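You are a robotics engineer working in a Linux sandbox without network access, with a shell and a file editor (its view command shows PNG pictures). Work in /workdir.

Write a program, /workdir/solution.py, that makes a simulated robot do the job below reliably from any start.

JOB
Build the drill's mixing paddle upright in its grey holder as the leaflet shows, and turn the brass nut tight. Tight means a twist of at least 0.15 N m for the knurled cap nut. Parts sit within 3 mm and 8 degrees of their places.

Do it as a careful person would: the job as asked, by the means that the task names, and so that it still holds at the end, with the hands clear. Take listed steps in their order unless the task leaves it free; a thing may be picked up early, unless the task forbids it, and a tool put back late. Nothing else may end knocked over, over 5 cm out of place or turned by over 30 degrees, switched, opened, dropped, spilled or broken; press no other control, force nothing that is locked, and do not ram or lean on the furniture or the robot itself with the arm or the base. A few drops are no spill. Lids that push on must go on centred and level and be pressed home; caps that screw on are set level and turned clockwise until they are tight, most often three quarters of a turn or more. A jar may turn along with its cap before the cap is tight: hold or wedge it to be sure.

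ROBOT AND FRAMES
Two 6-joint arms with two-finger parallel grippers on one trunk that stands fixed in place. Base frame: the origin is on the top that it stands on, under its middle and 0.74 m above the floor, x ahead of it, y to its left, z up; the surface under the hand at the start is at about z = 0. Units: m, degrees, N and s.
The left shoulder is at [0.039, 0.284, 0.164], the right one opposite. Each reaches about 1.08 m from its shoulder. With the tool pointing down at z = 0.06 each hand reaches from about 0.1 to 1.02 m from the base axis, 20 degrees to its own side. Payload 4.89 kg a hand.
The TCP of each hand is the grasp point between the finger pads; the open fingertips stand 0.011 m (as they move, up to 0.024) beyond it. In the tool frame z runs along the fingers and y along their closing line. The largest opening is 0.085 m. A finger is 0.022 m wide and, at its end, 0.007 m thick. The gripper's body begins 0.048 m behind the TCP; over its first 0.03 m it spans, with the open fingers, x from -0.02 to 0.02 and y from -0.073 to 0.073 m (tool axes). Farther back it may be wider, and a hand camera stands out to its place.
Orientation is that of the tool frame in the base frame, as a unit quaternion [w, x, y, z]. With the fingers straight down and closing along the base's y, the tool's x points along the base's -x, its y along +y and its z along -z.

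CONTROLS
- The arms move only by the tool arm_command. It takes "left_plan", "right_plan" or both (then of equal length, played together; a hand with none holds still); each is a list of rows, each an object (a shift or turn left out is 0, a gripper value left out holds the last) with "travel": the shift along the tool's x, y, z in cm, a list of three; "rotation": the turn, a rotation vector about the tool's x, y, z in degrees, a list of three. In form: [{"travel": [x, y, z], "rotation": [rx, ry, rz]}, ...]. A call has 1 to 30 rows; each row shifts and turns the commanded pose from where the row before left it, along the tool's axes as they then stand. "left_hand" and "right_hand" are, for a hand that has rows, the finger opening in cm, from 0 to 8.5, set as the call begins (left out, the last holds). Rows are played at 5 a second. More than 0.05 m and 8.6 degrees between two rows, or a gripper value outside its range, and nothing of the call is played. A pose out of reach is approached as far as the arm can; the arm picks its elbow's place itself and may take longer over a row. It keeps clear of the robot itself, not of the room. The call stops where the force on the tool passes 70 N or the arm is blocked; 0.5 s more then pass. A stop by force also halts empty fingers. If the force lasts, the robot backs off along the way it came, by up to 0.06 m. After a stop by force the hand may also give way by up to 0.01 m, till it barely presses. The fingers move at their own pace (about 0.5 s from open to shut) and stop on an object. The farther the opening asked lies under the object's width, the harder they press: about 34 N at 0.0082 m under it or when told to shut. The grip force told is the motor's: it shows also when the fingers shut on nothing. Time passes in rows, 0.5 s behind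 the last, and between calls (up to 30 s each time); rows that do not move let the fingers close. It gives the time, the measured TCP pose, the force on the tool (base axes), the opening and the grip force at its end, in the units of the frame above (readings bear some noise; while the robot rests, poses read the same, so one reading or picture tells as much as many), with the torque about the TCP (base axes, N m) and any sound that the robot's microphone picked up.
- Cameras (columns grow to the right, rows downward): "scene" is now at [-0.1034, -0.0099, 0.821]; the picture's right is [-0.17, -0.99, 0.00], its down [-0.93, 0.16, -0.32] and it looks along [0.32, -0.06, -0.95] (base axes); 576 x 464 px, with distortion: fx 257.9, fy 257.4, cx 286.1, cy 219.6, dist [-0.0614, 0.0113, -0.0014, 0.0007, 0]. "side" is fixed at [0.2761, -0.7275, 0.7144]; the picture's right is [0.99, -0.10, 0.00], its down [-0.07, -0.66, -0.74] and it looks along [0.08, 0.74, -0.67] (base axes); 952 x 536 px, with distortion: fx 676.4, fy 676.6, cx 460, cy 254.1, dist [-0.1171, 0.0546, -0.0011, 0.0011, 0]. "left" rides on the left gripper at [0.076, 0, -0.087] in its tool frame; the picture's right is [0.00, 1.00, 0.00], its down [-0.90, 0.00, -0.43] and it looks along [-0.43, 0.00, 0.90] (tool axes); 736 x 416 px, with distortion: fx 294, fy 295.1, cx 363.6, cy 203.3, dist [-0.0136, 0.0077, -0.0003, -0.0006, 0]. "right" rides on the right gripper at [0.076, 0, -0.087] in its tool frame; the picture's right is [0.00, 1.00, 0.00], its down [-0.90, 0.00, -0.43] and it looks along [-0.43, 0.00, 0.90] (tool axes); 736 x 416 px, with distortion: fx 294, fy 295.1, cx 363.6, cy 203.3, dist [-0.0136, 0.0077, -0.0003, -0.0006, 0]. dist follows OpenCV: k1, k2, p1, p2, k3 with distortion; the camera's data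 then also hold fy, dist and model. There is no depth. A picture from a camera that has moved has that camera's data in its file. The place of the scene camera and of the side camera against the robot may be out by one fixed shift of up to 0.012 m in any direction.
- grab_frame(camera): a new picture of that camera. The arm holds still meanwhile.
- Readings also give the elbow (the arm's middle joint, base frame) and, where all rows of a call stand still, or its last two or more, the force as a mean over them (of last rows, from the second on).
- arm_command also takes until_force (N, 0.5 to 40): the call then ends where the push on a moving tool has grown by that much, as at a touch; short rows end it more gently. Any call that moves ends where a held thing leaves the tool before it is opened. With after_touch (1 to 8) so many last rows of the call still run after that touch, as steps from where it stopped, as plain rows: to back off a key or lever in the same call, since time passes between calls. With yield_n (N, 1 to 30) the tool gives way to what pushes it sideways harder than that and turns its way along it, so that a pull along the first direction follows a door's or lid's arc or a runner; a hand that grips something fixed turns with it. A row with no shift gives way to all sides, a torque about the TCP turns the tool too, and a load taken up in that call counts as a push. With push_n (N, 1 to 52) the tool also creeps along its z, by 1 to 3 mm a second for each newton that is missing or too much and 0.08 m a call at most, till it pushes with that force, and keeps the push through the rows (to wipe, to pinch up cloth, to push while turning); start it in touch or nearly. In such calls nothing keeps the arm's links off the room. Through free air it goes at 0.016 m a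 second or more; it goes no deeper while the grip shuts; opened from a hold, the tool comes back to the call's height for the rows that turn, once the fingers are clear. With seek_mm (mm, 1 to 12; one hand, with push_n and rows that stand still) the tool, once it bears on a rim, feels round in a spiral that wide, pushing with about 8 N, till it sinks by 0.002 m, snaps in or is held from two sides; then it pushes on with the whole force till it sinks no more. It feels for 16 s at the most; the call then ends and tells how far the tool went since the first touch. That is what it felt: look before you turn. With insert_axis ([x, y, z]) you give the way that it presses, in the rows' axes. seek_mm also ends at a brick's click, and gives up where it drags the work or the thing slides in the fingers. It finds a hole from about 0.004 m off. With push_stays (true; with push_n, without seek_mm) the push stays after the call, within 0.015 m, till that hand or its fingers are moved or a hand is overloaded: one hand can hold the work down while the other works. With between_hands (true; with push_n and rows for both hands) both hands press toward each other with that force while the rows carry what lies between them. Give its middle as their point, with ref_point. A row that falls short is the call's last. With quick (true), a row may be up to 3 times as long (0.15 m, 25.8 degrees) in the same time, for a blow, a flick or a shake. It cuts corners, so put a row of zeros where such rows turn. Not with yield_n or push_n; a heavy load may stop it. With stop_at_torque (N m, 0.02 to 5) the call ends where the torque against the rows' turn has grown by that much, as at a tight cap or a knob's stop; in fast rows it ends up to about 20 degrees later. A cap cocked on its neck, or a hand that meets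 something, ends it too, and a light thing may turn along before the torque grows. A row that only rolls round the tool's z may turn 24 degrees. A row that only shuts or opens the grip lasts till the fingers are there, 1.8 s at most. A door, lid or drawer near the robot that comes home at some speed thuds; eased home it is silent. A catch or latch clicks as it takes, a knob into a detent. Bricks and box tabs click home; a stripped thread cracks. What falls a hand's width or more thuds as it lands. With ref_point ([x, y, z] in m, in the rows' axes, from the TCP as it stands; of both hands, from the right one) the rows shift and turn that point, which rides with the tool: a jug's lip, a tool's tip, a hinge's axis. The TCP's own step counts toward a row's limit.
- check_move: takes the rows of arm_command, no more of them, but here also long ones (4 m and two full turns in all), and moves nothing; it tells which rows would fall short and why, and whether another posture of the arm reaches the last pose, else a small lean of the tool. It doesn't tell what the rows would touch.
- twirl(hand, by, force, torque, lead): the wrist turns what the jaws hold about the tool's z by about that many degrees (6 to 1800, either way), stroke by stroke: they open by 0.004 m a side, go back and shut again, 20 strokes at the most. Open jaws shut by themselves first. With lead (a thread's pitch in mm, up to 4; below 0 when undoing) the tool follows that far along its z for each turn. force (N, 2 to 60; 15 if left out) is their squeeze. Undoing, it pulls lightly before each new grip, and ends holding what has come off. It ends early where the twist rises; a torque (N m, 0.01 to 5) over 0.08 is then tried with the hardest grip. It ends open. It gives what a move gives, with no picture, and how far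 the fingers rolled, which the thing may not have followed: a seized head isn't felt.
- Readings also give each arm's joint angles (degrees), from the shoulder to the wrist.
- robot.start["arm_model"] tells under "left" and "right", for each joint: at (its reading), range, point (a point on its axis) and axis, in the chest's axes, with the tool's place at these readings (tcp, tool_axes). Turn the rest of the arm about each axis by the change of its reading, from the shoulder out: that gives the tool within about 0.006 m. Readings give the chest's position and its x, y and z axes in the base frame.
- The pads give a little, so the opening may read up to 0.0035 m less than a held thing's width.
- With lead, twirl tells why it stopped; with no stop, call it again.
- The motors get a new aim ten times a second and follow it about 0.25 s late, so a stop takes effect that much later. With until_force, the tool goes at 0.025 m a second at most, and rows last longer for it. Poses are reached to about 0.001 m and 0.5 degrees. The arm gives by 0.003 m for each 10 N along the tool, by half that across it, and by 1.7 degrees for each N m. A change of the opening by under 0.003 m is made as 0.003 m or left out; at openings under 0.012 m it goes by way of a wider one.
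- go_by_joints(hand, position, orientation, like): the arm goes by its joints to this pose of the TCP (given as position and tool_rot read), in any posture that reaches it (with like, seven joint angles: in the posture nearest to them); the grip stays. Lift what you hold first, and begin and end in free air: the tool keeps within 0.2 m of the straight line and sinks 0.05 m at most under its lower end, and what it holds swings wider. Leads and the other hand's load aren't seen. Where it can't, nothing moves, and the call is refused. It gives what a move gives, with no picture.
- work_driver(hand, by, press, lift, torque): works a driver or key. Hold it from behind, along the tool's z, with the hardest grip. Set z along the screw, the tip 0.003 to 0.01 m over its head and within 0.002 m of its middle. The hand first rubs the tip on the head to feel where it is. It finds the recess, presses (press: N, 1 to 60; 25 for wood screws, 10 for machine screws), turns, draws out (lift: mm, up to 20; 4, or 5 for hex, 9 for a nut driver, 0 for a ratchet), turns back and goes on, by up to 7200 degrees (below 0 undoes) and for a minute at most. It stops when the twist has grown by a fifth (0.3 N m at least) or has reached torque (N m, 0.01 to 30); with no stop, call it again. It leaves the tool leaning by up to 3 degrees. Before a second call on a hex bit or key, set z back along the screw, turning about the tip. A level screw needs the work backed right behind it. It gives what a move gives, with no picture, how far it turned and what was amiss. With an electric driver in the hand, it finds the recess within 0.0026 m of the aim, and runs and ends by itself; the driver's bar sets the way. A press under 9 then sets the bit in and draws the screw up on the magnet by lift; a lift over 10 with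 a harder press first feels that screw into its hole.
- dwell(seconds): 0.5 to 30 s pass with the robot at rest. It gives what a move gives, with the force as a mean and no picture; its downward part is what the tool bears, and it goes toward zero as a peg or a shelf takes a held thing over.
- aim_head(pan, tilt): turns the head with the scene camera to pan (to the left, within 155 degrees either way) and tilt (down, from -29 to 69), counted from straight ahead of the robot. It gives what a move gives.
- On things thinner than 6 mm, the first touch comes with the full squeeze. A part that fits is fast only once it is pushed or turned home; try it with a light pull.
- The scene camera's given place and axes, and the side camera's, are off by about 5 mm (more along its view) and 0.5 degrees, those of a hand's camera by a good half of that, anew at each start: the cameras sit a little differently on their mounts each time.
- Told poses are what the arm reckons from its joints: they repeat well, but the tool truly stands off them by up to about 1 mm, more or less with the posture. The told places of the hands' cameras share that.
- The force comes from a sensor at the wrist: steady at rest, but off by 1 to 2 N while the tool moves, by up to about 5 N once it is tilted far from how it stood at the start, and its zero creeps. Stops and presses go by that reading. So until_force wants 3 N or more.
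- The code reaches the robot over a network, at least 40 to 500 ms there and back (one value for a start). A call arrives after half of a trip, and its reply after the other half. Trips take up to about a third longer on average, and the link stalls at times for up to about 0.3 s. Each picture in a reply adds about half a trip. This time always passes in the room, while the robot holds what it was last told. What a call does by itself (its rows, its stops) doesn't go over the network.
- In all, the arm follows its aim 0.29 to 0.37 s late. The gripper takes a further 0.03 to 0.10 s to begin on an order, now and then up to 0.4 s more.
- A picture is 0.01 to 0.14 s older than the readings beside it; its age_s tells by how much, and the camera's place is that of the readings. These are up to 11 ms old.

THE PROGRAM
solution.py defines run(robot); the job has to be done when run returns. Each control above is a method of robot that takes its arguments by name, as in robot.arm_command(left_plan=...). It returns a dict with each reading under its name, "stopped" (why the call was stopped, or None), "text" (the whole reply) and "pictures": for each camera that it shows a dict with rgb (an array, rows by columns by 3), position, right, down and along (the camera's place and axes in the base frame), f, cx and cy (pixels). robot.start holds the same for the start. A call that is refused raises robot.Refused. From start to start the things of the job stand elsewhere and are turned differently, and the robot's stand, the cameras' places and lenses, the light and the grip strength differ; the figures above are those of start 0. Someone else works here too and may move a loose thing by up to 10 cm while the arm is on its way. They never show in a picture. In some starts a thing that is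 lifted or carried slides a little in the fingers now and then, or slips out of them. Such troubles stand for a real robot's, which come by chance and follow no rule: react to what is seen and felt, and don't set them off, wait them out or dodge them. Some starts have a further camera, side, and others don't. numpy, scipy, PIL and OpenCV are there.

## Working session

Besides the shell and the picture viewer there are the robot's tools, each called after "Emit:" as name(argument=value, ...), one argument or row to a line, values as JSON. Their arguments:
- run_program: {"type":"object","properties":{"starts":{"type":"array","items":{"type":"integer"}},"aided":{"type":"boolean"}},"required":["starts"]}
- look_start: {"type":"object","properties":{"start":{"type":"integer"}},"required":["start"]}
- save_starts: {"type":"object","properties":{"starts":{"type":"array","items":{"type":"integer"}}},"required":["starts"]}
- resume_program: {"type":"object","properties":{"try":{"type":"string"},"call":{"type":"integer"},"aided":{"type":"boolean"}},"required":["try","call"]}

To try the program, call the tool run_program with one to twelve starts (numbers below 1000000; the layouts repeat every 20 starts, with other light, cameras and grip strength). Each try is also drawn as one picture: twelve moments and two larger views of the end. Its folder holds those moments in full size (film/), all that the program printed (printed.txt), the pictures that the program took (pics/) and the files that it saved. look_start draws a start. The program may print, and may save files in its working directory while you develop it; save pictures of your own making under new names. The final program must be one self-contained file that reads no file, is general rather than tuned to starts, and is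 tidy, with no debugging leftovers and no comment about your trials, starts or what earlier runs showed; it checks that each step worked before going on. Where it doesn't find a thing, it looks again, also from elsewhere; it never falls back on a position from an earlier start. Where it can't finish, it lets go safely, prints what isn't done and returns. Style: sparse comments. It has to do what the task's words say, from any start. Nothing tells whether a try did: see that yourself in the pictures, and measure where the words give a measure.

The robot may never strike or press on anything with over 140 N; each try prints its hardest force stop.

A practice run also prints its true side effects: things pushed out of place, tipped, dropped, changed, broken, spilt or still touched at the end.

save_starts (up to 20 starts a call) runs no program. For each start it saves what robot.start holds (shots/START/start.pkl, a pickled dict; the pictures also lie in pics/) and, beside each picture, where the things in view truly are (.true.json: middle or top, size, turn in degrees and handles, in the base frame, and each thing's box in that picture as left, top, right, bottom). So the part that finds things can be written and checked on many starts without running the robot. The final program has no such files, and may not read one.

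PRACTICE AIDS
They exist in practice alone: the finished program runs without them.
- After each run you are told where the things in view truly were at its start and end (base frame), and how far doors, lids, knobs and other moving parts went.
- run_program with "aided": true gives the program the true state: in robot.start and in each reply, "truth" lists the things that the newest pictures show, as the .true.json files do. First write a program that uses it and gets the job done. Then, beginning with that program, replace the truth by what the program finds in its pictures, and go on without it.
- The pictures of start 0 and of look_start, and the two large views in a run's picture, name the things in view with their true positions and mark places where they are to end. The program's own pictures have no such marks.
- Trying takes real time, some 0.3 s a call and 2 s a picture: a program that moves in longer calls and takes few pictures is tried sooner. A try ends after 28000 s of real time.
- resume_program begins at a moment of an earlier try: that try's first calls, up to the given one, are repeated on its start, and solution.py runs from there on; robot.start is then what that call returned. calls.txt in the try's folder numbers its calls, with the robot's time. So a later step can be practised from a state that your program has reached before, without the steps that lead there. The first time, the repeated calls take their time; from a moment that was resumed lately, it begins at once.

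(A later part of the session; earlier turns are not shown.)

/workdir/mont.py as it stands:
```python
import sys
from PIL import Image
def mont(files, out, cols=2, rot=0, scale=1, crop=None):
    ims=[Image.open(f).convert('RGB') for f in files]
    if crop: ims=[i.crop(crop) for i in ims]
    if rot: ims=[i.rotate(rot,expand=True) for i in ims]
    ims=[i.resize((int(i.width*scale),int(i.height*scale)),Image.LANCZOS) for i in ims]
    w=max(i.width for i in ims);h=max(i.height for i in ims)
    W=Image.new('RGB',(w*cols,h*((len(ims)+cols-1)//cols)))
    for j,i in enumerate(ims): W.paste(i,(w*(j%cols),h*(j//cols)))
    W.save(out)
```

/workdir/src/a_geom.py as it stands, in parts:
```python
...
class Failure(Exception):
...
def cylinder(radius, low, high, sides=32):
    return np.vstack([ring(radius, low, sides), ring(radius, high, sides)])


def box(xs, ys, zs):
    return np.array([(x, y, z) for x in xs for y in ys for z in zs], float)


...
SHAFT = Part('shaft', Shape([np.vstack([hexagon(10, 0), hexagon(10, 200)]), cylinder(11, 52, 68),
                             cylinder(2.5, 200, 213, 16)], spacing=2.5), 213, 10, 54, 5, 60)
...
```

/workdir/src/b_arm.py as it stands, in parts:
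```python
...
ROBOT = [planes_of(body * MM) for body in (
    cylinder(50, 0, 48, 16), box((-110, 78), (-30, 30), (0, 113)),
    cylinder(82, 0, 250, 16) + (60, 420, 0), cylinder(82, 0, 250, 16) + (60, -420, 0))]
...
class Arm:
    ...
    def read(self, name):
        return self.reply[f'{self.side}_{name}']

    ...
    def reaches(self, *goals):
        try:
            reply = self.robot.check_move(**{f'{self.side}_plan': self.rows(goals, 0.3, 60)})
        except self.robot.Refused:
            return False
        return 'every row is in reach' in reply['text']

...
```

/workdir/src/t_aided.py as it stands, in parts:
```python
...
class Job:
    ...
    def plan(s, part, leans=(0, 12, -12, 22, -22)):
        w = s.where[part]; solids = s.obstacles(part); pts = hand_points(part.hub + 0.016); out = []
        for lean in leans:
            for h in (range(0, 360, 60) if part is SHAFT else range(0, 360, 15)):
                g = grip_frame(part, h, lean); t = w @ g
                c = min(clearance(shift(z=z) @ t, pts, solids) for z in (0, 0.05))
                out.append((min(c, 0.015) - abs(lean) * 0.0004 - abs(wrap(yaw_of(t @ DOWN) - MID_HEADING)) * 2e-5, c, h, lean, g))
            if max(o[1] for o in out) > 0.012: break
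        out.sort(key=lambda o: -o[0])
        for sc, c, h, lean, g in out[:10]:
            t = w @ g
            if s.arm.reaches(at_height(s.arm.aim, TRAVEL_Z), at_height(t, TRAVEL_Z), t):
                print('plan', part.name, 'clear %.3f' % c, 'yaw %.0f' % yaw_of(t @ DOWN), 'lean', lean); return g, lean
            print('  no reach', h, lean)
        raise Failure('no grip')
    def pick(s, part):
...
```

```bash
cd /workdir/src && python - <<'E'
import re
s=open('b_arm.py').read()
s=s.replace("cylinder(50, 0, 48, 16), box((-110, 78), (-30, 30), (0, 113)),","cylinder(48, 0, 90, 16), box((-110, 75), (-27, 27), (88, 112)),")
s=s.replace("""        except self.robot.Refused:
            return False
        return 'every""","""        except self.robot.Refused as e:
            print('refused', e)
            return False
        if 'every row is in reach' not in reply['text']: print(reply['text'])
        return 'every""")
open('b_arm.py','w').write(s)
s=open('t_aided.py').read()
s=s.replace("range(0, 360, 60) if part is SHAFT","range(30, 360, 60) if part is SHAFT")
s=s.replace("        raise Failure('no grip')","        return out[0][4], out[0][3]")
s=s.replace("out[:10]","out[:4]")
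open('t_aided.py','w').write(s)
E
cat a_geom.py b_arm.py t_aided.py > ../solution.py
```

```text
(no output)
```

Emit:
run_program(
  starts=[3,6,7,8,9,11],
  aided=true,
)

```text
start 3: the program ran to its end; ended at 99 s after 74 calls; force stops 0; side effects: none; picture: runs/011_start3/film.png
truly, at the start (base frame, m): paddle holder middle [0.195, -0.188, 0.019], turned -91.0 degrees; paddle shaft middle [0.225, -0.03, 0.114], turned -90.0 degrees; splash guard middle [0.249, 0.231, 0.017], turned -178.0 degrees; long spacer middle [0.23, 0.045, 0.031], turned -90.0 degrees; six-blade turbine middle [0.109, 0.276, 0.012], turned -175.0 degrees; short spacer middle [0.162, -0.022, 0.018], turned 179.0 degrees; three-blade propeller middle [0.105, 0.077, 0.02], turned -70.0 degrees; knurled cap nut middle [0.079, -0.106, 0.009], turned 99.0 degrees; paddle leaflet middle [0.458, 0.088, 0.133], turned -97.0 degrees
truly, at the end (base frame, m): paddle holder middle [0.195, -0.188, 0.019], turned -91.0 degrees; paddle shaft middle [0.194, -0.188, 0.111], turned -92.0 degrees; splash guard middle [0.194, -0.188, 0.084], turned 180.0 degrees; long spacer middle [0.194, -0.188, 0.118], turned -90.0 degrees; six-blade turbine middle [0.109, 0.276, 0.012], turned -175.0 degrees; short spacer middle [0.162, -0.022, 0.018], turned 179.0 degrees; three-blade propeller middle [0.105, 0.077, 0.02], turned -70.0 degrees; knurled cap nut middle [0.079, -0.106, 0.009], turned 99.0 degrees; paddle parts board middle [0.17, 0.075, 0.02], turned -90.0 degrees; paddle leaflet middle [0.458, 0.088, 0.133], turned -97.0 degrees
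2] M [-0.07, -0.07, -0.01] op 0.0383 []
   after {'name': 'splash guard', 'centre': [0.194, -0.188, 0.084], 'size': [0.1, 0.1, 0.022], 'yaw': 179.0, 'tilt': 0, 'foot_top_z': [0.073, 0.095]} {'name': 'paddle shaft', 'centre': [0.194, -0.188, 0.111], 'size': [0.022, 0.022, 0.213], 'yaw': -92.0, 'tilt': 0, 'foot_top_z': [0.005, 0.218]}
plan long spacer clear 0.015 yaw 45 lean 0
down t 79.5 [0.2303 0.0446 0.0622] F [-0.1, 0.1, 0.3] M [-0.04, -0.06, -0.01] op 0.0343 []
shut t 80.8 [0.2303 0.0446 0.0624] F [-0.2, 0.2, 1.2] M [-0.05, -0.09, -0.02] op 0.0172 []
lifted t 82.7 [0.2301 0.0442 0.1016] F [-0.2, 0.1, -0.1] M [-0.04, -0.05, -0.02] op 0.0172 []
   held long spacer offset [ 0.3 -0.6  0.2] yaw -0.0 tilt 1
over t 86.0 [ 0.1942 -0.1885  0.2924] F [-0.6, 0.7, -0.1] M [-0.1, -0.1, -0.03] op 0.0172 []
   held long spacer offset [ 0.4 -0.7  0. ] yaw 0.5 tilt 1
in t 92.9 [ 0.1961 -0.1882  0.1746] F [-0.3, 0.7, 0.1] M [-0.04, -0.07, -0.01] op 0.0172 []
   bottom 0.1207 {'name': 'long spacer', 'centre': [0.196, -0.189, 0.143], 'size': [0.018, 0.018, 0.045], 'yaw': -91.0, 'tilt': 1, 'foot_top_z': [0.12, 0.165]}
open t 94.4 [ 0.1961 -0.1882  0.1746] F [-0.2, 0.2, 0.1] M [0.0, -0.07, 0.0] op 0.0317 []
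   after {'name': 'long spacer', 'centre': [0.194, -0.188, 0.118], 'size': [0.018, 0.018, 0.045], 'yaw': -90.0, 'tilt': 0, 'foot_top_z': [0.095, 0.14]} {'name': 'paddle shaft', 'centre': [0.194, -0.188, 0.111], 'size': [0.022, 0.022, 0.213], 'yaw': -92.0, 'tilt': 0, 'foot_top_z': [0.005, 0.218]}
right hand would fall short: row 3 (row 3: the arm would meet the other arm; short by 0.007 m and 0.0 degrees; another posture of the arm reaches the last pose)
  no reach 240 0
right hand would fall short: row 3 (row 3: the arm would meet the other arm; short by 0.007 m and 2.0 degrees; another posture of the arm reaches the last pose)
  no reach 330 0
right hand would fall short: row 3 (row 3: the arm would meet the other arm; short by 0.007 m and 1.0 degrees; another posture of the arm reaches the last pose)
  no reach 150 0
right hand would fall short: row 3 (row 3: the arm would meet the other arm; short by 0.007 m and 1.0 degrees; another posture of the arm reaches the last pose)
  no reach 285 0
FAIL the right arm did not get where it was sent
fail t 99.2 [0.1621 0.2453 0.2796] F [-0.6, 0.1, 0.4] M [-0.02, -0.15, -0.03] op 0.037 ['right hand out of reach, approached as far as the arm can: row 11 (row 11: the arm would meet the other arm; short by 0.006 m and 0.0 degrees)']

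start 6: the program ran to its end; ended at 233 s after 163 calls; force stops 0; side effects: mx board is still touched; picture: runs/011_start6/film.png
truly, at the start (base frame, m): paddle holder middle [0.158, -0.178, 0.019], turned -132.0 degrees; paddle shaft middle [0.225, -0.03, 0.114], turned -90.0 degrees; splash guard middle [0.253, 0.221, 0.018], turned 59.0 degrees; long spacer middle [0.256, 0.019, 0.031], turned 38.0 degrees; six-blade turbine middle [0.058, 0.154, 0.018], turned -159.0 degrees; short spacer middle [0.167, -0.021, 0.018], turned 113.0 degrees; three-blade propeller middle [0.19, 0.061, 0.02], turned -108.0 degrees; knurled cap nut middle [0.113, -0.079, 0.009], turned -130.0 degrees; paddle leaflet middle [0.442, 0.043, 0.133], turned -90.0 degrees
truly, at the end (base frame, m): paddle holder middle [0.158, -0.178, 0.019], turned -132.0 degrees; paddle shaft middle [0.158, -0.178, 0.111], turned -73.0 degrees; splash guard middle [0.158, -0.177, 0.084], turned 60.0 degrees; long spacer middle [0.158, -0.178, 0.118], turned 30.0 degrees; six-blade turbine middle [0.158, -0.177, 0.152], turned -134.0 degrees; short spacer middle [0.158, -0.178, 0.174], turned 123.0 degrees; three-blade propeller middle [0.156, -0.18, 0.196], turned -132.0 degrees; knurled cap nut middle [0.113, -0.079, 0.009], turned -130.0 degrees; paddle parts board middle [0.17, 0.075, 0.02], turned -90.0 degrees; paddle leaflet middle [0.442, 0.043, 0.133], turned -90.0 degrees
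propeller offset [-0.5 -0.1 -0.5] yaw 0.4 tilt 0
over t 187.8 [ 0.157  -0.18    0.2758] F [-0.2, -0.1, 0.9] M [0.01, -0.03, 0.0] op 0.0209 []
   held propeller offset [ 0.5 -0.9 -1.2] yaw -7.7 tilt 0
in t 192.2 [ 0.1597 -0.1779  0.2223] F [0.0, -0.6, 1.1] M [0.08, 0.03, -0.01] op 0.0209 ["stopped in row 11 (right hand): the force on the tool changed by as much as was asked; the commanded pose now lies on the row's line, as far along as the tool got"]
   bottom 0.1845 {'name': 'three-blade propeller', 'centre': [0.156, -0.18, 0.196], 'size': [0.039, 0.044, 0.024], 'yaw': -132.0, 'tilt': 0, 'foot_top_z': [0.184, 0.208]}
open t 193.8 [ 0.1597 -0.1779  0.2223] F [0.1, -0.8, 0.6] M [0.11, 0.02, -0.01] op 0.035 []
   after {'name': 'three-blade propeller', 'centre': [0.156, -0.18, 0.196], 'size': [0.039, 0.044, 0.024], 'yaw': -132.0, 'tilt': 0, 'foot_top_z': [0.184, 0.208]} {'name': 'paddle shaft', 'centre': [0.158, -0.178, 0.111], 'size': [0.022, 0.022, 0.213], 'yaw': -73.0, 'tilt': 0, 'foot_top_z': [0.005, 0.218]}
plan cap nut clear -0.004 yaw 140 lean -12
down t 206.6 [ 0.1168 -0.0816  0.0316] F [-0.9, -1.7, 2.6] M [0.09, -0.06, 0.01] op 0.0414 ["stopped in row 10 (right hand): the force on the tool changed by as much as was asked; the commanded pose now lies on the row's line, as far along as the tool got"]
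plan cap nut clear -0.004 yaw 140 lean -12
down t 215.4 [ 0.1177 -0.0817  0.0317] F [-0.8, -1.1, 1.9] M [0.05, -0.04, 0.0] op 0.0414 ["stopped in row 10 (right hand): the force on the tool changed by as much as was asked; the commanded pose now lies on the row's line, as far along as the tool got"]
plan cap nut clear -0.004 yaw 140 lean -12
down t 224.2 [ 0.1169 -0.0817  0.0316] F [-1.1, -1.5, 2.3] M [0.07, -0.08, -0.03] op 0.0414 ["stopped in row 10 (right hand): the force on the tool changed by as much as was asked; the commanded pose now lies on the row's line, as far along as the tool got"]
plan cap nut clear -0.004 yaw 140 lean -12
down t 232.9 [ 0.117  -0.0816  0.0318] F [-1.2, -1.6, 2.9] M [0.07, -0.11, -0.02] op 0.0414 ["stopped in row 10 (right hand): the force on the tool changed by as much as was asked; the commanded pose now lies on the row's line, as far along as the tool got"]
FAIL pick
fail t 232.9 [ 0.117  -0.0816  0.0318] F [-1.2, -1.6, 2.9] M [0.07, -0.11, -0.02] op 0.0414 ["stopped in row 10 (right hand): the force on the tool changed by as much as was asked; the commanded pose now lies on the row's line, as far along as the tool got"]

start 7: the program ran to its end; ended at 121 s after 75 calls; force stops 0; side effects: none; picture: runs/011_start7/film.png
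truly, at the start (base frame, m): paddle holder middle [0.198, -0.061, 0.019], turned 150.0 degrees; paddle shaft middle [0.225, 0.07, 0.114], turned -90.0 degrees; splash guard middle [0.249, 0.225, 0.019], turned 101.0 degrees; long spacer middle [0.306, 0.117, 0.023], turned 136.0 degrees; six-blade turbine middle [0.193, 0.331, 0.017], turned -155.0 degrees; short spacer middle [0.165, 0.145, 0.018], turned -90.0 degrees; three-blade propeller middle [0.105, 0.177, 0.02], turned -70.0 degrees; knurled cap nut middle [0.168, 0.101, 0.017], turned -58.0 degrees; paddle leaflet middle [0.446, 0.192, 0.133], turned -90.0 degrees; paddle parts board middle [0.17, 0.175, 0.02], turned -90.0 degrees
truly, at the end (base frame, m): paddle holder middle [0.198, -0.061, 0.019], turned 150.0 degrees; paddle shaft middle [0.198, -0.061, 0.111], turned -90.0 degrees; splash guard middle [0.197, -0.061, 0.084], turned 90.0 degrees; long spacer middle [0.197, -0.061, 0.118], turned 135.0 degrees; six-blade turbine middle [0.193, 0.331, 0.017], turned -155.0 degrees; short spacer middle [0.165, 0.145, 0.018], turned -90.0 degrees; three-blade propeller middle [0.105, 0.177, 0.02], turned -70.0 degrees; knurled cap nut middle [0.168, 0.101, 0.017], turned -58.0 degrees; paddle parts board middle [0.17, 0.175, 0.02], turned -90.0 degrees; paddle leaflet middle [0.446, 0.192, 0.133], turned -90.0 degrees
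, 0.2] M [-0.03, 0.08, 0.04] op 0.0382 []
   after {'name': 'splash guard', 'centre': [0.197, -0.061, 0.084], 'size': [0.1, 0.1, 0.022], 'yaw': 90.0, 'tilt': 0, 'foot_top_z': [0.073, 0.095]} {'name': 'paddle shaft', 'centre': [0.198, -0.061, 0.111], 'size': [0.022, 0.022, 0.213], 'yaw': -90.0, 'tilt': 0, 'foot_top_z': [0.005, 0.218]}
plan long spacer clear 0.032 yaw 46 lean 0
down t 95.6 [0.3061 0.1172 0.0537] F [-0.3, 0.1, 0.6] M [0.0, -0.03, 0.01] op 0.0343 []
shut t 97.3 [0.3061 0.1172 0.0538] F [0.0, 0.2, 0.8] M [0.01, 0.0, 0.02] op 0.0179 []
lifted t 100.0 [0.3059 0.1173 0.0934] F [-0.1, 0.0, -0.5] M [0.02, 0.0, -0.02] op 0.0179 []
   held long spacer offset [-0.1 -0.2  0.6] yaw -0.0 tilt 0
over t 103.7 [ 0.1971 -0.0609  0.2902] F [0.2, 0.1, -0.1] M [0.01, 0.05, 0.02] op 0.0179 []
   held long spacer offset [0.1 0.  0.4] yaw -0.0 tilt 0
in t 111.5 [ 0.1985 -0.0607  0.1736] F [-0.3, 0.2, 0.1] M [-0.04, -0.02, 0.0] op 0.0179 []
   bottom 0.1203 {'name': 'long spacer', 'centre': [0.198, -0.061, 0.143], 'size': [0.018, 0.018, 0.045], 'yaw': 135.0, 'tilt': 0, 'foot_top_z': [0.12, 0.165]}
open t 113.8 [ 0.1985 -0.0608  0.1737] F [-0.4, 0.2, 0.3] M [-0.02, -0.04, 0.0] op 0.0316 []
   after {'name': 'long spacer', 'centre': [0.197, -0.061, 0.118], 'size': [0.018, 0.018, 0.045], 'yaw': 135.0, 'tilt': 0, 'foot_top_z': [0.095, 0.14]} {'name': 'paddle shaft', 'centre': [0.198, -0.061, 0.111], 'size': [0.022, 0.022, 0.213], 'yaw': -90.0, 'tilt': 0, 'foot_top_z': [0.005, 0.218]}
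right hand would fall short: row 3, 4 (row 3: the arm would meet the other arm; short by 0.09 m and 13.0 degrees; another posture of the arm reaches the last pose)
  no reach 255 0
right hand would fall short: row 3, 4 (row 3: the arm would meet the other arm; short by 0.091 m and 16.0 degrees; another posture of the arm reaches the last pose)
  no reach 270 0
right hand would fall short: row 3, 4 (row 3: the arm would meet the other arm; short by 0.091 m and 24.0 degrees; another posture of the arm reaches the last pose)
  no reach 300 0
right hand would fall short: row 4, 5 (row 4: the arm would meet the other arm; short by 0.091 m and 30.0 degrees; another posture of the arm reaches the last pose)
  no reach 330 0
FAIL the right arm did not get where it was sent
fail t 120.6 [0.1469 0.2504 0.2801] F [-0.1, 0.3, 0.4] M [-0.02, 0.0, 0.0] op 0.0367 ['right hand out of reach, approached as far as the arm can: row 9 (row 9: the arm would meet the other arm; short by 0.03 m and 4.0 degrees)']

start 8: the program ran to its end; ended at 54 s after 41 calls; force stops 0; side effects: none; picture: runs/011_start8/film.png
truly, at the start (base frame, m): paddle holder middle [0.19, -0.189, 0.019], turned 100.0 degrees; paddle shaft middle [0.225, -0.03, 0.114], turned -90.0 degrees; splash guard middle [0.21, 0.268, 0.011], turned 2.0 degrees; long spacer middle [0.23, 0.045, 0.031], turned -90.0 degrees; six-blade turbine middle [0.057, 0.154, 0.017], turned 161.0 degrees; short spacer middle [0.167, -0.013, 0.018], turned -91.0 degrees; three-blade propeller middle [0.105, 0.077, 0.02], turned -70.0 degrees; knurled cap nut middle [0.14, 0.023, 0.017], turned 5.0 degrees; paddle leaflet middle [0.454, 0.023, 0.133], turned -95.0 degrees
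truly, at the end (base frame, m): paddle holder middle [0.19, -0.189, 0.019], turned 100.0 degrees; paddle shaft middle [0.19, -0.189, 0.111], turned -80.0 degrees; splash guard middle [0.21, 0.268, 0.011], turned 2.0 degrees; long spacer middle [0.23, 0.045, 0.031], turned -90.0 degrees; six-blade turbine middle [0.057, 0.154, 0.017], turned 161.0 degrees; short spacer middle [0.167, -0.013, 0.018], turned -91.0 degrees; three-blade propeller middle [0.105, 0.077, 0.02], turned -70.0 degrees; knurled cap nut middle [0.14, 0.023, 0.017], turned 5.0 degrees; paddle parts board middle [0.17, 0.075, 0.02], turned -90.0 degrees; paddle leaflet middle [0.454, 0.023, 0.133], turned -95.0 degrees
surveyed t 26.4 [ 0.2398 -0.1196  0.2799] F [-0.5, -0.2, -0.1] M [0.02, -0.06, -0.01] op 0.0852 []
plan shaft clear 0.096 yaw 60 lean 0
down t 36.5 [ 0.2254 -0.0297  0.1899] F [-0.7, -0.1, 0.9] M [0.01, -0.08, 0.02] op 0.0261 []
shut t 37.8 [ 0.2254 -0.0297  0.19  ] F [-0.4, -0.2, 1.0] M [0.03, -0.01, 0.0] op 0.0099 []
lifted t 39.6 [ 0.2249 -0.0303  0.2298] F [-0.2, 0.5, -1.5] M [-0.07, -0.02, 0.0] op 0.0099 []
   held shaft offset [ 0.1 -0.6 -0.2] yaw -0.0 tilt 0
over t 41.7 [ 0.1905 -0.1881  0.2565] F [0.1, 0.3, -1.7] M [-0.04, 0.03, 0.0] op 0.0099 []
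   held shaft offset [ 0.1 -0.5 -0.5] yaw -0.0 tilt 0
in t 46.6 [ 0.19   -0.1883  0.1897] F [0.4, -0.9, -1.2] M [0.16, 0.16, 0.01] op 0.0099 ["stopped in row 11 (right hand): the force on the tool changed by as much as was asked; the commanded pose now lies on the row's line, as far along as the tool got"]
   bottom 0.0072 {'name': 'paddle shaft', 'centre': [0.19, -0.189, 0.112], 'size': [0.022, 0.022, 0.213], 'yaw': -80.0, 'tilt': 0, 'foot_top_z': [0.005, 0.218]}
open t 48.0 [ 0.19   -0.1883  0.1898] F [0.4, -0.7, 0.6] M [0.1, 0.07, 0.0] op 0.024 []
   after {'name': 'paddle shaft', 'centre': [0.19, -0.189, 0.111], 'size': [0.022, 0.022, 0.213], 'yaw': -80.0, 'tilt': 0, 'foot_top_z': [0.005, 0.218]} {'name': 'paddle shaft', 'centre': [0.19, -0.189, 0.111], 'size': [0.022, 0.022, 0.213], 'yaw': -80.0, 'tilt': 0, 'foot_top_z': [0.005, 0.218]}
right hand would fall short: row 3, 4 (row 3: the arm would meet the other arm; short by 0.026 m and 1.0 degrees; another posture of the arm reaches the last pose)
  no reach 45 0
right hand would fall short: row 3, 4 (row 3: the arm would meet the other arm; short by 0.026 m and 0.0 degrees; another posture of the arm reaches the last pose)
  no reach 60 0
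right hand would fall short: row 3, 4 (row 3: the arm would meet the other arm; short by 0.026 m and 2.0 degrees; another posture of the arm reaches the last pose)
  no reach 30 0
right hand would fall short: row 3, 4 (row 3: the arm would meet the other arm; short by 0.026 m and 0.0 degrees; another posture of the arm reaches the last pose)
  no reach 75 0
FAIL the right arm did not get where it was sent
fail t 53.9 [0.2272 0.2523 0.2658] F [-0.2, 0.1, -1.1] M [-0.01, -0.03, 0.01] op 0.0399 ['right hand out of reach, approached as far as the arm can: row 2 (row 2: the arm would meet the other arm; short by 0.022 m and 0.0 degrees)']

start 9: the program ran to its end; ended at 67 s after 42 calls; force stops 0; side effects: none; picture: runs/011_start9/film.png
truly, at the start (base frame, m): paddle holder middle [0.141, -0.137, 0.019], turned 42.0 degrees; paddle shaft middle [0.225, 0.02, 0.114], turned -90.0 degrees; splash guard middle [0.211, 0.257, 0.019], turned 15.0 degrees; long spacer middle [0.23, 0.095, 0.031], turned -90.0 degrees; six-blade turbine middle [0.061, 0.275, 0.017], turned 171.0 degrees; short spacer middle [0.159, -0.009, 0.018], turned 131.0 degrees; three-blade propeller middle [0.148, 0.124, 0.02], turned -105.0 degrees; knurled cap nut middle [0.166, 0.04, 0.017], turned -164.0 degrees; paddle leaflet middle [0.412, 0.11, 0.133], turned -91.0 degrees; paddle parts board middle [0.17, 0.125, 0.02], turned -90.0 degrees
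truly, at the end (base frame, m): paddle holder middle [0.141, -0.137, 0.019], turned 42.0 degrees; paddle shaft middle [0.141, -0.137, 0.111], turned -78.0 degrees; splash guard middle [0.211, 0.257, 0.019], turned 15.0 degrees; long spacer middle [0.23, 0.095, 0.031], turned -90.0 degrees; six-blade turbine middle [0.061, 0.275, 0.017], turned 171.0 degrees; short spacer middle [0.159, -0.009, 0.018], turned 131.0 degrees; three-blade propeller middle [0.148, 0.124, 0.02], turned -105.0 degrees; knurled cap nut middle [0.166, 0.04, 0.017], turned -164.0 degrees; paddle leaflet middle [0.412, 0.11, 0.133], turned -91.0 degrees; paddle parts board middle [0.17, 0.125, 0.02], turned -90.0 degrees
surveyed t 30.6 [ 0.2405 -0.12    0.2799] F [0.2, 0.4, 0.1] M [-0.08, 0.05, -0.01] op 0.0851 []
plan shaft clear 0.096 yaw 60 lean 0
down t 42.8 [0.2257 0.0197 0.1896] F [0.2, 0.2, 0.1] M [-0.02, 0.02, 0.01] op 0.026 []
shut t 44.4 [0.2257 0.0197 0.1896] F [-0.1, 0.1, 0.5] M [-0.02, -0.01, 0.01] op 0.0101 []
lifted t 46.9 [0.2253 0.0197 0.2299] F [-0.2, 0.7, -1.7] M [-0.09, -0.02, -0.01] op 0.0101 []
   held shaft offset [ 0.7 -0.8 -0.7] yaw 0.0 tilt 0
over t 49.6 [ 0.1422 -0.1374  0.2571] F [0.3, 0.4, -1.8] M [-0.06, 0.06, 0.0] op 0.0101 []
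   held shaft offset [ 0.1 -0.3 -0.5] yaw -0.1 tilt 0
in t 57.2 [ 0.1415 -0.1372  0.1867] F [-0.1, 0.2, -1.5] M [-0.03, -0.01, 0.02] op 0.0101 ["stopped in row 11 (right hand): the force on the tool changed by as much as was asked; the commanded pose now lies on the row's line, as far along as the tool got"]
   bottom 0.0046 {'name': 'paddle shaft', 'centre': [0.141, -0.137, 0.112], 'size': [0.022, 0.022, 0.213], 'yaw': -78.0, 'tilt': 0, 'foot_top_z': [0.005, 0.218]}
open t 59.2 [ 0.1415 -0.1372  0.1864] F [0.1, 0.3, 0.5] M [-0.04, 0.01, 0.02] op 0.0244 []
   after {'name': 'paddle shaft', 'centre': [0.141, -0.137, 0.111], 'size': [0.022, 0.022, 0.213], 'yaw': -78.0, 'tilt': 0, 'foot_top_z': [0.005, 0.218]} {'name': 'paddle shaft', 'centre': [0.141, -0.137, 0.111], 'size': [0.022, 0.022, 0.213], 'yaw': -78.0, 'tilt': 0, 'foot_top_z': [0.005, 0.218]}
right hand would fall short: row 3, 4 (row 3: the arm would meet the other arm; short by 0.016 m and 1.0 degrees; another posture of the arm reaches the last pose)
  no reach 30 0
right hand would fall short: row 3, 4 (row 3: the arm would meet the other arm; short by 0.016 m and 0.0 degrees; another posture of the arm reaches the last pose)
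  no reach 45 0
right hand would fall short: row 3, 4 (row 3: the arm would meet the other arm; short by 0.016 m and 2.0 degrees; another posture of the arm reaches the last pose)
  no reach 15 0
right hand would fall short: row 3, 4 (row 3: the arm would meet the other arm; short by 0.016 m and 0.0 degrees; another posture of the arm reaches the last pose)
  no reach 60 0
FAIL the right arm did not get where it was sent
fail t 67.3 [0.2193 0.2489 0.265 ] F [-0.2, 0.2, 0.3] M [-0.01, -0.04, -0.01] op 0.0403 ['right hand out of reach, approached as far as the arm can: row 2 (row 2: the arm would meet the other arm; short by 0.011 m and 0.0 degrees)']

start 11: the program ran to its end; ended at 256 s after 144 calls; force stops 0; side effects: mx nut is still touched; picture: runs/011_start11/film.png
truly, at the start (base frame, m): paddle holder middle [0.19, -0.183, 0.019], turned -101.0 degrees; paddle shaft middle [0.225, -0.03, 0.114], turned -90.0 degrees; splash guard middle [0.238, 0.202, 0.019], turned -123.0 degrees; long spacer middle [0.234, 0.017, 0.031], turned -178.0 degrees; six-blade turbine middle [0.058, 0.183, 0.018], turned -175.0 degrees; short spacer middle [0.163, -0.007, 0.018], turned -138.0 degrees; three-blade propeller middle [0.121, 0.088, 0.02], turned -153.0 degrees; knurled cap nut middle [0.081, -0.156, 0.009], turned -43.0 degrees; paddle leaflet middle [0.454, 0.034, 0.133], turned -93.0 degrees
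truly, at the end (base frame, m): paddle holder middle [0.19, -0.183, 0.019], turned -101.0 degrees; paddle shaft middle [0.19, -0.183, 0.111], turned -101.0 degrees; splash guard middle [0.19, -0.183, 0.084], turned -131.0 degrees; long spacer middle [0.19, -0.183, 0.118], turned 138.0 degrees; six-blade turbine middle [0.19, -0.182, 0.152], turned -166.0 degrees; short spacer middle [0.19, -0.183, 0.174], turned -56.0 degrees; three-blade propeller middle [0.188, -0.181, 0.196], turned 139.0 degrees; knurled cap nut middle [0.081, -0.156, 0.049], turned -43.0 degrees; paddle parts board middle [0.17, 0.075, 0.02], turned -90.0 degrees; paddle leaflet middle [0.454, 0.034, 0.133], turned -93.0 degrees
5] M [-0.05, -0.12, -0.01] op 0.0172 ["stopped in row 16 (right hand): the force on the tool changed by as much as was asked; the commanded pose now lies on the row's line, as far along as the tool got"]
   bottom 0.1641 {'name': 'short spacer', 'centre': [0.191, -0.183, 0.174], 'size': [0.018, 0.018, 0.02], 'yaw': -56.0, 'tilt': 1, 'foot_top_z': [0.164, 0.184]}
open t 212.4 [ 0.1875 -0.1868  0.1957] F [-0.6, 0.4, -0.3] M [-0.05, -0.12, -0.01] op 0.0317 []
   after {'name': 'short spacer', 'centre': [0.19, -0.183, 0.174], 'size': [0.018, 0.018, 0.02], 'yaw': -56.0, 'tilt': 0, 'foot_top_z': [0.164, 0.184]} {'name': 'paddle shaft', 'centre': [0.19, -0.183, 0.111], 'size': [0.022, 0.022, 0.213], 'yaw': -101.0, 'tilt': 0, 'foot_top_z': [0.005, 0.218]}
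plan propeller clear 0.024 yaw 87 lean 0
down t 223.7 [0.1236 0.0901 0.0473] F [0.0, 0.6, 0.0] M [-0.07, -0.01, 0.0] op 0.0367 []
shut t 225.3 [0.1235 0.09   0.0473] F [0.0, 0.5, 0.4] M [-0.08, -0.02, 0.0] op 0.0209 []
lifted t 227.6 [0.1232 0.0892 0.0868] F [0.0, 0.7, -0.6] M [-0.09, -0.02, -0.02] op 0.0209 []
   held propeller offset [-0.8 -0.4 -0.5] yaw -0.0 tilt 0
over t 232.1 [ 0.1905 -0.1824  0.2768] F [0.8, 0.7, -0.1] M [-0.09, 0.11, 0.0] op 0.0205 []
   held propeller offset [-0.1  0.6 -0.5] yaw 17.0 tilt 0
in t 237.5 [ 0.1909 -0.1831  0.2229] F [-0.2, 0.1, 1.3] M [-0.03, -0.06, 0.01] op 0.0205 ["stopped in row 11 (right hand): the force on the tool changed by as much as was asked; the commanded pose now lies on the row's line, as far along as the tool got"]
   bottom 0.1841 {'name': 'three-blade propeller', 'centre': [0.188, -0.181, 0.196], 'size': [0.039, 0.044, 0.024], 'yaw': 139.0, 'tilt': 0, 'foot_top_z': [0.184, 0.208]}
open t 239.7 [ 0.1909 -0.1831  0.2229] F [0.0, 0.2, 0.6] M [-0.01, -0.01, 0.01] op 0.0356 []
   after {'name': 'three-blade propeller', 'centre': [0.188, -0.181, 0.196], 'size': [0.039, 0.044, 0.024], 'yaw': 139.0, 'tilt': 0, 'foot_top_z': [0.184, 0.208]} {'name': 'paddle shaft', 'centre': [0.19, -0.183, 0.111], 'size': [0.022, 0.022, 0.213], 'yaw': -101.0, 'tilt': 0, 'foot_top_z': [0.005, 0.218]}
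plan cap nut clear 0.010 yaw -28 lean -22
down t 251.4 [ 0.0731 -0.1512  0.0289] F [0.4, 0.7, 0.4] M [-0.08, 0.06, -0.02] op 0.0425 []
shut t 252.9 [ 0.073  -0.1512  0.029 ] F [0.3, 0.6, 0.3] M [-0.07, 0.04, 0.0] op 0.0253 []
lifted t 255.3 [ 0.0728 -0.1517  0.0691] F [0.2, 0.3, -0.8] M [-0.03, 0.01, -0.01] op 0.0253 []
   held cap nut offset [0.1 0.5 0.1] yaw -0.0 tilt 0
nut needs staging
```

```bash
cd /workdir; for d in runs/011*; do echo == $d; grep -v "^down\|^shut\|^lifted\|^open\|^over\|^in t\|   after" $d/printed.txt | cut -c1-220; done
```

```text
== runs/011_start11
surveyed t 30.2 [ 0.24   -0.1194  0.2804] F [-0.3, 0.9, -0.2] M [-0.14, -0.03, 0.0] op 0.0851 []
plan shaft clear 0.096 yaw 60 lean 0
   held shaft offset [ 0.3 -0.9 -0.4] yaw 0.0 tilt 0
   held shaft offset [-1.1  0.3  2.8] yaw 0.1 tilt 1
   bottom 0.0076 {'name': 'paddle shaft', 'centre': [0.19, -0.183, 0.111], 'size': [0.022, 0.022, 0.213], 'yaw': -101.0, 'tilt': 0, 'foot_top_z': [0.005, 0.218]}
plan splash guard clear 0.078 yaw 57 lean 0
   held splash guard offset [-0.8 -1.3 -0.9] yaw 0.0 tilt 1
   held splash guard offset [ 0.1 -1.3 -0.9] yaw 0.8 tilt 0
   bottom 0.1441 {'name': 'splash guard', 'centre': [0.191, -0.184, 0.155], 'size': [0.1, 0.1, 0.022], 'yaw': -130.0, 'tilt': 0, 'foot_top_z': [0.144, 0.167]}
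plan long spacer clear 0.015 yaw 92 lean 12
   held long spacer offset [0.2 0.1 0.6] yaw -0.0 tilt 0
   held long spacer offset [-0.5 -1.1  0.6] yaw 0.1 tilt 0
   bottom 0.1188 {'name': 'long spacer', 'centre': [0.191, -0.184, 0.141], 'size': [0.018, 0.018, 0.045], 'yaw': 139.0, 'tilt': 0, 'foot_top_z': [0.118, 0.163]}
plan turbine clear 0.037 yaw 50 lean 0
   held turbine offset [-0.5 -1.3 -0.6] yaw 8.0 tilt 5
   held turbine offset [ 0.3 -1.1 -1.3] yaw 7.9 tilt 5
   bottom 0.1941 {'name': 'six-blade turbine', 'centre': [0.19, -0.182, 0.206], 'size': [0.054, 0.048, 0.024], 'yaw': -162.0, 'tilt': 3, 'foot_top_z': [0.192, 0.22]}
STUCK
seek t 168.9 [ 0.1888 -0.1802  0.177 ] F [-0.3, 0.2, 7.3] M [-0.14, -0.07, -0.01] op 0.0205 ['the right tool went since the first touch: [-0.0016, 0.0016, -0.0009]']
in2 t 170.3 [ 0.1892 -0.18    0.177 ] F [-0.4, 0.5, 0.3] M [-0.11, -0.09, -0.02] op 0.0205 ["stopped in row 1 (right hand): the force on the tool changed by as much as was asked; the commanded pose now lies on the row's 
plan short spacer clear 0.003 yaw 72 lean 12
MOVED short spacer [ 0.163 -0.007  0.008] {'name': 'short spacer', 'centre': [0.195, 0.033, 0.018], 'size': [0.018, 0.018, 0.02], 'yaw': -138.0, 'tilt': 0, 'foot_top_z': [0.008, 0.028]}
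plan short spacer clear 0.009 yaw -33 lean -12
   held short spacer offset [ 0.2  0.6 -0.5] yaw 0.0 tilt 0
   held short spacer offset [-0.2  0.8 -2. ] yaw -0.0 tilt 1
   bottom 0.1641 {'name': 'short spacer', 'centre': [0.191, -0.183, 0.174], 'size': [0.018, 0.018, 0.02], 'yaw': -56.0, 'tilt': 1, 'foot_top_z': [0.164, 0.184]}
plan propeller clear 0.024 yaw 87 lean 0
   held propeller offset [-0.8 -0.4 -0.5] yaw -0.0 tilt 0
   held propeller offset [-0.1  0.6 -0.5] yaw 17.0 tilt 0
   bottom 0.1841 {'name': 'three-blade propeller', 'centre': [0.188, -0.181, 0.196], 'size': [0.039, 0.044, 0.024], 'yaw': 139.0, 'tilt': 0, 'foot_top_z': [0.184, 0.208]}
plan cap nut clear 0.010 yaw -28 lean -22
   held cap nut offset [0.1 0.5 0.1] yaw -0.0 tilt 0
nut needs staging
== runs/011_start3
surveyed t 26.1 [ 0.2393 -0.1204  0.2802] F [-0.7, 0.6, 0.1] M [-0.1, -0.12, -0.02] op 0.0851 []
plan shaft clear 0.096 yaw 60 lean 0
   held shaft offset [ 0.4 -0.5  0.1] yaw -0.0 tilt 0
   held shaft offset [ 0.  -0.1  0.3] yaw 0.1 tilt 0
   bottom 0.0050 {'name': 'paddle shaft', 'centre': [0.195, -0.188, 0.112], 'size': [0.022, 0.022, 0.213], 'yaw': -91.0, 'tilt': 0, 'foot_top_z': [0.005, 0.218]}
plan splash guard clear 0.055 yaw 47 lean 0
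   held splash guard offset [-0.1 -1.  -0.8] yaw 0.6 tilt 6
   held splash guard offset [ 0.2  0.  -0.5] yaw -0.1 tilt 5
   bottom 0.1419 {'name': 'splash guard', 'centre': [0.196, -0.188, 0.154], 'size': [0.1, 0.1, 0.022], 'yaw': 179.0, 'tilt': 4, 'foot_top_z': [0.139, 0.169]}
plan long spacer clear 0.015 yaw 45 lean 0
   held long spacer offset [ 0.3 -0.6  0.2] yaw -0.0 tilt 1
   held long spacer offset [ 0.4 -0.7  0. ] yaw 0.5 tilt 1
   bottom 0.1207 {'name': 'long spacer', 'centre': [0.196, -0.189, 0.143], 'size': [0.018, 0.018, 0.045], 'yaw': -91.0, 'tilt': 1, 'foot_top_z': [0.12, 0.165]}
right hand would fall short: row 3 (row 3: the arm would meet the other arm; short by 0.007 m and 0.0 degrees; another posture of the arm reaches the last pose)
  no reach 240 0
right hand would fall short: row 3 (row 3: the arm would meet the other arm; short by 0.007 m and 2.0 degrees; another posture of the arm reaches the last pose)
  no reach 330 0
right hand would fall short: row 3 (row 3: the arm would meet the other arm; short by 0.007 m and 1.0 degrees; another posture of the arm reaches the last pose)
  no reach 150 0
right hand would fall short: row 3 (row 3: the arm would meet the other arm; short by 0.007 m and 1.0 degrees; another posture of the arm reaches the last pose)
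  no reach 285 0
FAIL the right arm did not get where it was sent
fail t 99.2 [0.1621 0.2453 0.2796] F [-0.6, 0.1, 0.4] M [-0.02, -0.15, -0.03] op 0.037 ['right hand out of reach, approached as far as the arm can: row 11 (row 11: the arm would meet the other arm; short by 0.006 m and 0
== runs/011_start6
surveyed t 27.6 [ 0.239  -0.1209  0.2798] F [-0.7, 0.0, 0.7] M [0.0, -0.1, 0.0] op 0.0851 []
plan shaft clear 0.096 yaw 60 lean 0
   held shaft offset [ 0.1 -1.9  0.2] yaw 0.0 tilt 0
   held shaft offset [ 0.2 -0.9  0.3] yaw -0.2 tilt 0
   bottom 0.0048 {'name': 'paddle shaft', 'centre': [0.158, -0.178, 0.112], 'size': [0.022, 0.022, 0.213], 'yaw': -72.0, 'tilt': 0, 'foot_top_z': [0.005, 0.218]}
plan splash guard clear 0.061 yaw 44 lean 0
   held splash guard offset [-0.5 -0.9 -0.3] yaw -0.0 tilt 5
   held splash guard offset [ 0.5 -0.9 -1.3] yaw 0.1 tilt 5
   bottom 0.1423 {'name': 'splash guard', 'centre': [0.158, -0.177, 0.154], 'size': [0.1, 0.1, 0.022], 'yaw': 62.0, 'tilt': 3, 'foot_top_z': [0.14, 0.167]}
plan long spacer clear 0.016 yaw 53 lean 0
   held long spacer offset [-0.3 -0.   1. ] yaw -0.0 tilt 0
   held long spacer offset [-0.1 -0.6  0.6] yaw 0.2 tilt 1
   bottom 0.1210 {'name': 'long spacer', 'centre': [0.158, -0.178, 0.143], 'size': [0.018, 0.018, 0.045], 'yaw': 33.0, 'tilt': 0, 'foot_top_z': [0.121, 0.166]}
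plan turbine clear 0.029 yaw 51 lean 0
   held turbine offset [ 0.6 -0.2  0.2] yaw -2.0 tilt 9
   held turbine offset [ 0.9 -0.5  0.7] yaw -2.0 tilt 7
   bottom 0.1978 {'name': 'six-blade turbine', 'centre': [0.158, -0.179, 0.209], 'size': [0.054, 0.048, 0.024], 'yaw': -134.0, 'tilt': 6, 'foot_top_z': [0.194, 0.225]}
STUCK
seek t 133.2 [ 0.1576 -0.177   0.1798] F [0.0, -0.3, 1.5] M [0.06, -0.01, 0.02] op 0.0209 ['the right tool went since the first touch: [-0.0011, 0.0001, -0.0549]', 'stopped in row 2 (right hand): it sank and bears again,
in2 t 134.4 [ 0.1578 -0.1768  0.1798] F [-0.1, -0.2, 1.5] M [0.03, -0.02, 0.02] op 0.0209 ["stopped in row 1 (right hand): the force on the tool changed by as much as was asked; the commanded pose now lies on the row's l
plan short spacer clear 0.007 yaw 8 lean 22
MOVED short spacer [ 0.167 -0.021  0.008] {'name': 'short spacer', 'centre': [0.118, 0.012, 0.018], 'size': [0.018, 0.018, 0.02], 'yaw': 102.0, 'tilt': 0, 'foot_top_z': [0.008, 0.028]}
plan short spacer clear 0.021 yaw 27 lean 22
MOVED short spacer [0.118 0.012 0.008] {'name': 'short spacer', 'centre': [0.112, 0.017, 0.018], 'size': [0.018, 0.018, 0.02], 'yaw': 102.0, 'tilt': 0, 'foot_top_z': [0.008, 0.028]}
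plan short spacer clear 0.016 yaw 27 lean 22
   held short spacer offset [ 1.  -0.2  0.8] yaw -0.0 tilt 0
   held short spacer offset [ 0.4 -0.7  0.6] yaw -0.1 tilt 0
   bottom 0.1640 {'name': 'short spacer', 'centre': [0.157, -0.179, 0.174], 'size': [0.018, 0.018, 0.02], 'yaw': 123.0, 'tilt': 0, 'foot_top_z': [0.164, 0.184]}
plan propeller clear 0.015 yaw 12 lean 0
   held propeller offset [-0.5 -0.1 -0.5] yaw 0.4 tilt 0
   held propeller offset [ 0.5 -0.9 -1.2] yaw -7.7 tilt 0
   bottom 0.1845 {'name': 'three-blade propeller', 'centre': [0.156, -0.18, 0.196], 'size': [0.039, 0.044, 0.024], 'yaw': -132.0, 'tilt': 0, 'foot_top_z': [0.184, 0.208]}
plan cap nut clear -0.004 yaw 140 lean -12
plan cap nut clear -0.004 yaw 140 lean -12
plan cap nut clear -0.004 yaw 140 lean -12
plan cap nut clear -0.004 yaw 140 lean -12
FAIL pick
fail t 232.9 [ 0.117  -0.0816  0.0318] F [-1.2, -1.6, 2.9] M [0.07, -0.11, -0.02] op 0.0414 ["stopped in row 10 (right hand): the force on the tool changed by as much as was asked; the commanded pose now lies on the row'
== runs/011_start7
surveyed t 27.2 [ 0.2405 -0.1208  0.2814] F [0.1, 0.5, 0.1] M [-0.07, 0.03, 0.0] op 0.085 []
plan shaft clear 0.096 yaw 60 lean 0
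   held shaft offset [-0.1  0.9 -0.5] yaw 0.0 tilt 0
   held shaft offset [-0.7  0.3 -0. ] yaw 0.0 tilt 0
   bottom 0.0046 {'name': 'paddle shaft', 'centre': [0.198, -0.061, 0.111], 'size': [0.022, 0.022, 0.213], 'yaw': -90.0, 'tilt': 0, 'foot_top_z': [0.005, 0.218]}
plan splash guard clear 0.036 yaw 56 lean 0
   held splash guard offset [ 0.2  0.8 -0.3] yaw -0.0 tilt 0
   held splash guard offset [-0.7  0.8  0.4] yaw 0.0 tilt 0
   bottom 0.1443 {'name': 'splash guard', 'centre': [0.198, -0.061, 0.155], 'size': [0.1, 0.1, 0.022], 'yaw': 90.0, 'tilt': 0, 'foot_top_z': [0.144, 0.167]}
plan long spacer clear 0.032 yaw 46 lean 0
   held long spacer offset [-0.1 -0.2  0.6] yaw -0.0 tilt 0
   held long spacer offset [0.1 0.  0.4] yaw -0.0 tilt 0
   bottom 0.1203 {'name': 'long spacer', 'centre': [0.198, -0.061, 0.143], 'size': [0.018, 0.018, 0.045], 'yaw': 135.0, 'tilt': 0, 'foot_top_z': [0.12, 0.165]}
right hand would fall short: row 3, 4 (row 3: the arm would meet the other arm; short by 0.09 m and 13.0 degrees; another posture of the arm reaches the last pose)
  no reach 255 0
right hand would fall short: row 3, 4 (row 3: the arm would meet the other arm; short by 0.091 m and 16.0 degrees; another posture of the arm reaches the last pose)
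  no reach 270 0
right hand would fall short: row 3, 4 (row 3: the arm would meet the other arm; short by 0.091 m and 24.0 degrees; another posture of the arm reaches the last pose)
  no reach 300 0
right hand would fall short: row 4, 5 (row 4: the arm would meet the other arm; short by 0.091 m and 30.0 degrees; another posture of the arm reaches the last pose)
  no reach 330 0
FAIL the right arm did not get where it was sent
fail t 120.6 [0.1469 0.2504 0.2801] F [-0.1, 0.3, 0.4] M [-0.02, 0.0, 0.0] op 0.0367 ['right hand out of reach, approached as far as the arm can: row 9 (row 9: the arm would meet the other arm; short by 0.03 m and 4.0 de
== runs/011_start8
surveyed t 26.4 [ 0.2398 -0.1196  0.2799] F [-0.5, -0.2, -0.1] M [0.02, -0.06, -0.01] op 0.0852 []
plan shaft clear 0.096 yaw 60 lean 0
   held shaft offset [ 0.1 -0.6 -0.2] yaw -0.0 tilt 0
   held shaft offset [ 0.1 -0.5 -0.5] yaw -0.0 tilt 0
   bottom 0.0072 {'name': 'paddle shaft', 'centre': [0.19, -0.189, 0.112], 'size': [0.022, 0.022, 0.213], 'yaw': -80.0, 'tilt': 0, 'foot_top_z': [0.005, 0.218]}
right hand would fall short: row 3, 4 (row 3: the arm would meet the other arm; short by 0.026 m and 1.0 degrees; another posture of the arm reaches the last pose)
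  no reach 45 0
right hand would fall short: row 3, 4 (row 3: the arm would meet the other arm; short by 0.026 m and 0.0 degrees; another posture of the arm reaches the last pose)
  no reach 60 0
right hand would fall short: row 3, 4 (row 3: the arm would meet the other arm; short by 0.026 m and 2.0 degrees; another posture of the arm reaches the last pose)
  no reach 30 0
right hand would fall short: row 3, 4 (row 3: the arm would meet the other arm; short by 0.026 m and 0.0 degrees; another posture of the arm reaches the last pose)
  no reach 75 0
FAIL the right arm did not get where it was sent
fail t 53.9 [0.2272 0.2523 0.2658] F [-0.2, 0.1, -1.1] M [-0.01, -0.03, 0.01] op 0.0399 ['right hand out of reach, approached as far as the arm can: row 2 (row 2: the arm would meet the other arm; short by 0.022 m and 0.
== runs/011_start9
surveyed t 30.6 [ 0.2405 -0.12    0.2799] F [0.2, 0.4, 0.1] M [-0.08, 0.05, -0.01] op 0.0851 []
plan shaft clear 0.096 yaw 60 lean 0
   held shaft offset [ 0.7 -0.8 -0.7] yaw 0.0 tilt 0
   held shaft offset [ 0.1 -0.3 -0.5] yaw -0.1 tilt 0
   bottom 0.0046 {'name': 'paddle shaft', 'centre': [0.141, -0.137, 0.112], 'size': [0.022, 0.022, 0.213], 'yaw': -78.0, 'tilt': 0, 'foot_top_z': [0.005, 0.218]}
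right hand would fall short: row 3, 4 (row 3: the arm would meet the other arm; short by 0.016 m and 1.0 degrees; another posture of the arm reaches the last pose)
  no reach 30 0
right hand would fall short: row 3, 4 (row 3: the arm would meet the other arm; short by 0.016 m and 0.0 degrees; another posture of the arm reaches the last pose)
  no reach 45 0
right hand would fall short: row 3, 4 (row 3: the arm would meet the other arm; short by 0.016 m and 2.0 degrees; another posture of the arm reaches the last pose)
  no reach 15 0
right hand would fall short: row 3, 4 (row 3: the arm would meet the other arm; short by 0.016 m and 0.0 degrees; another posture of the arm reaches the last pose)
  no reach 60 0
FAIL the right arm did not get where it was sent
fail t 67.3 [0.2193 0.2489 0.265 ] F [-0.2, 0.2, 0.3] M [-0.01, -0.04, -0.01] op 0.0403 ['right hand out of reach, approached as far as the arm can: row 2 (row 2: the arm would meet the other arm; short by 0.011 m and 0.
```

```bash
cd /workdir && python -c "
from mont import mont
mont(['runs/005_start0/pics/%03d_scene.png'%i for i in (2,4,6,8)]+['shots/%d/pics/000_scene.png'%i for i in (2,7,9,15,17)],'v/a.png',3,scale=0.9)
"; cat runs/005_start0/pics/006_scene.json;  cat runs/005_start0/pics/004_scene.json
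```

```text
{"position": [-0.212, 0.0899, 0.882], "right": [0.8656, 0.5007, 0.0], "down": [0.2498, -0.4318, -0.8667], "along": [-0.4339, 0.7502, -0.4989], "f": 257.9, "cx": 286.1, "cy": 219.6, "fy": 257.4, "dist": [-0.0614, 0.0113, -0.0014, 0.0007, 0], "model": "radial", "age_s": 0.03}{"position": [-0.1063, 0.0933, 0.9003], "right": [0.8669, -0.4985, 0.0], "down": [-0.1708, -0.2971, -0.9394], "along": [0.4683, 0.8144, -0.3427], "f": 257.9, "cx": 286.1, "cy": 219.6, "fy": 257.4, "dist": [-0.0614, 0.0113, -0.0014, 0.0007, 0], "model": "radial", "age_s": 0.038}
```

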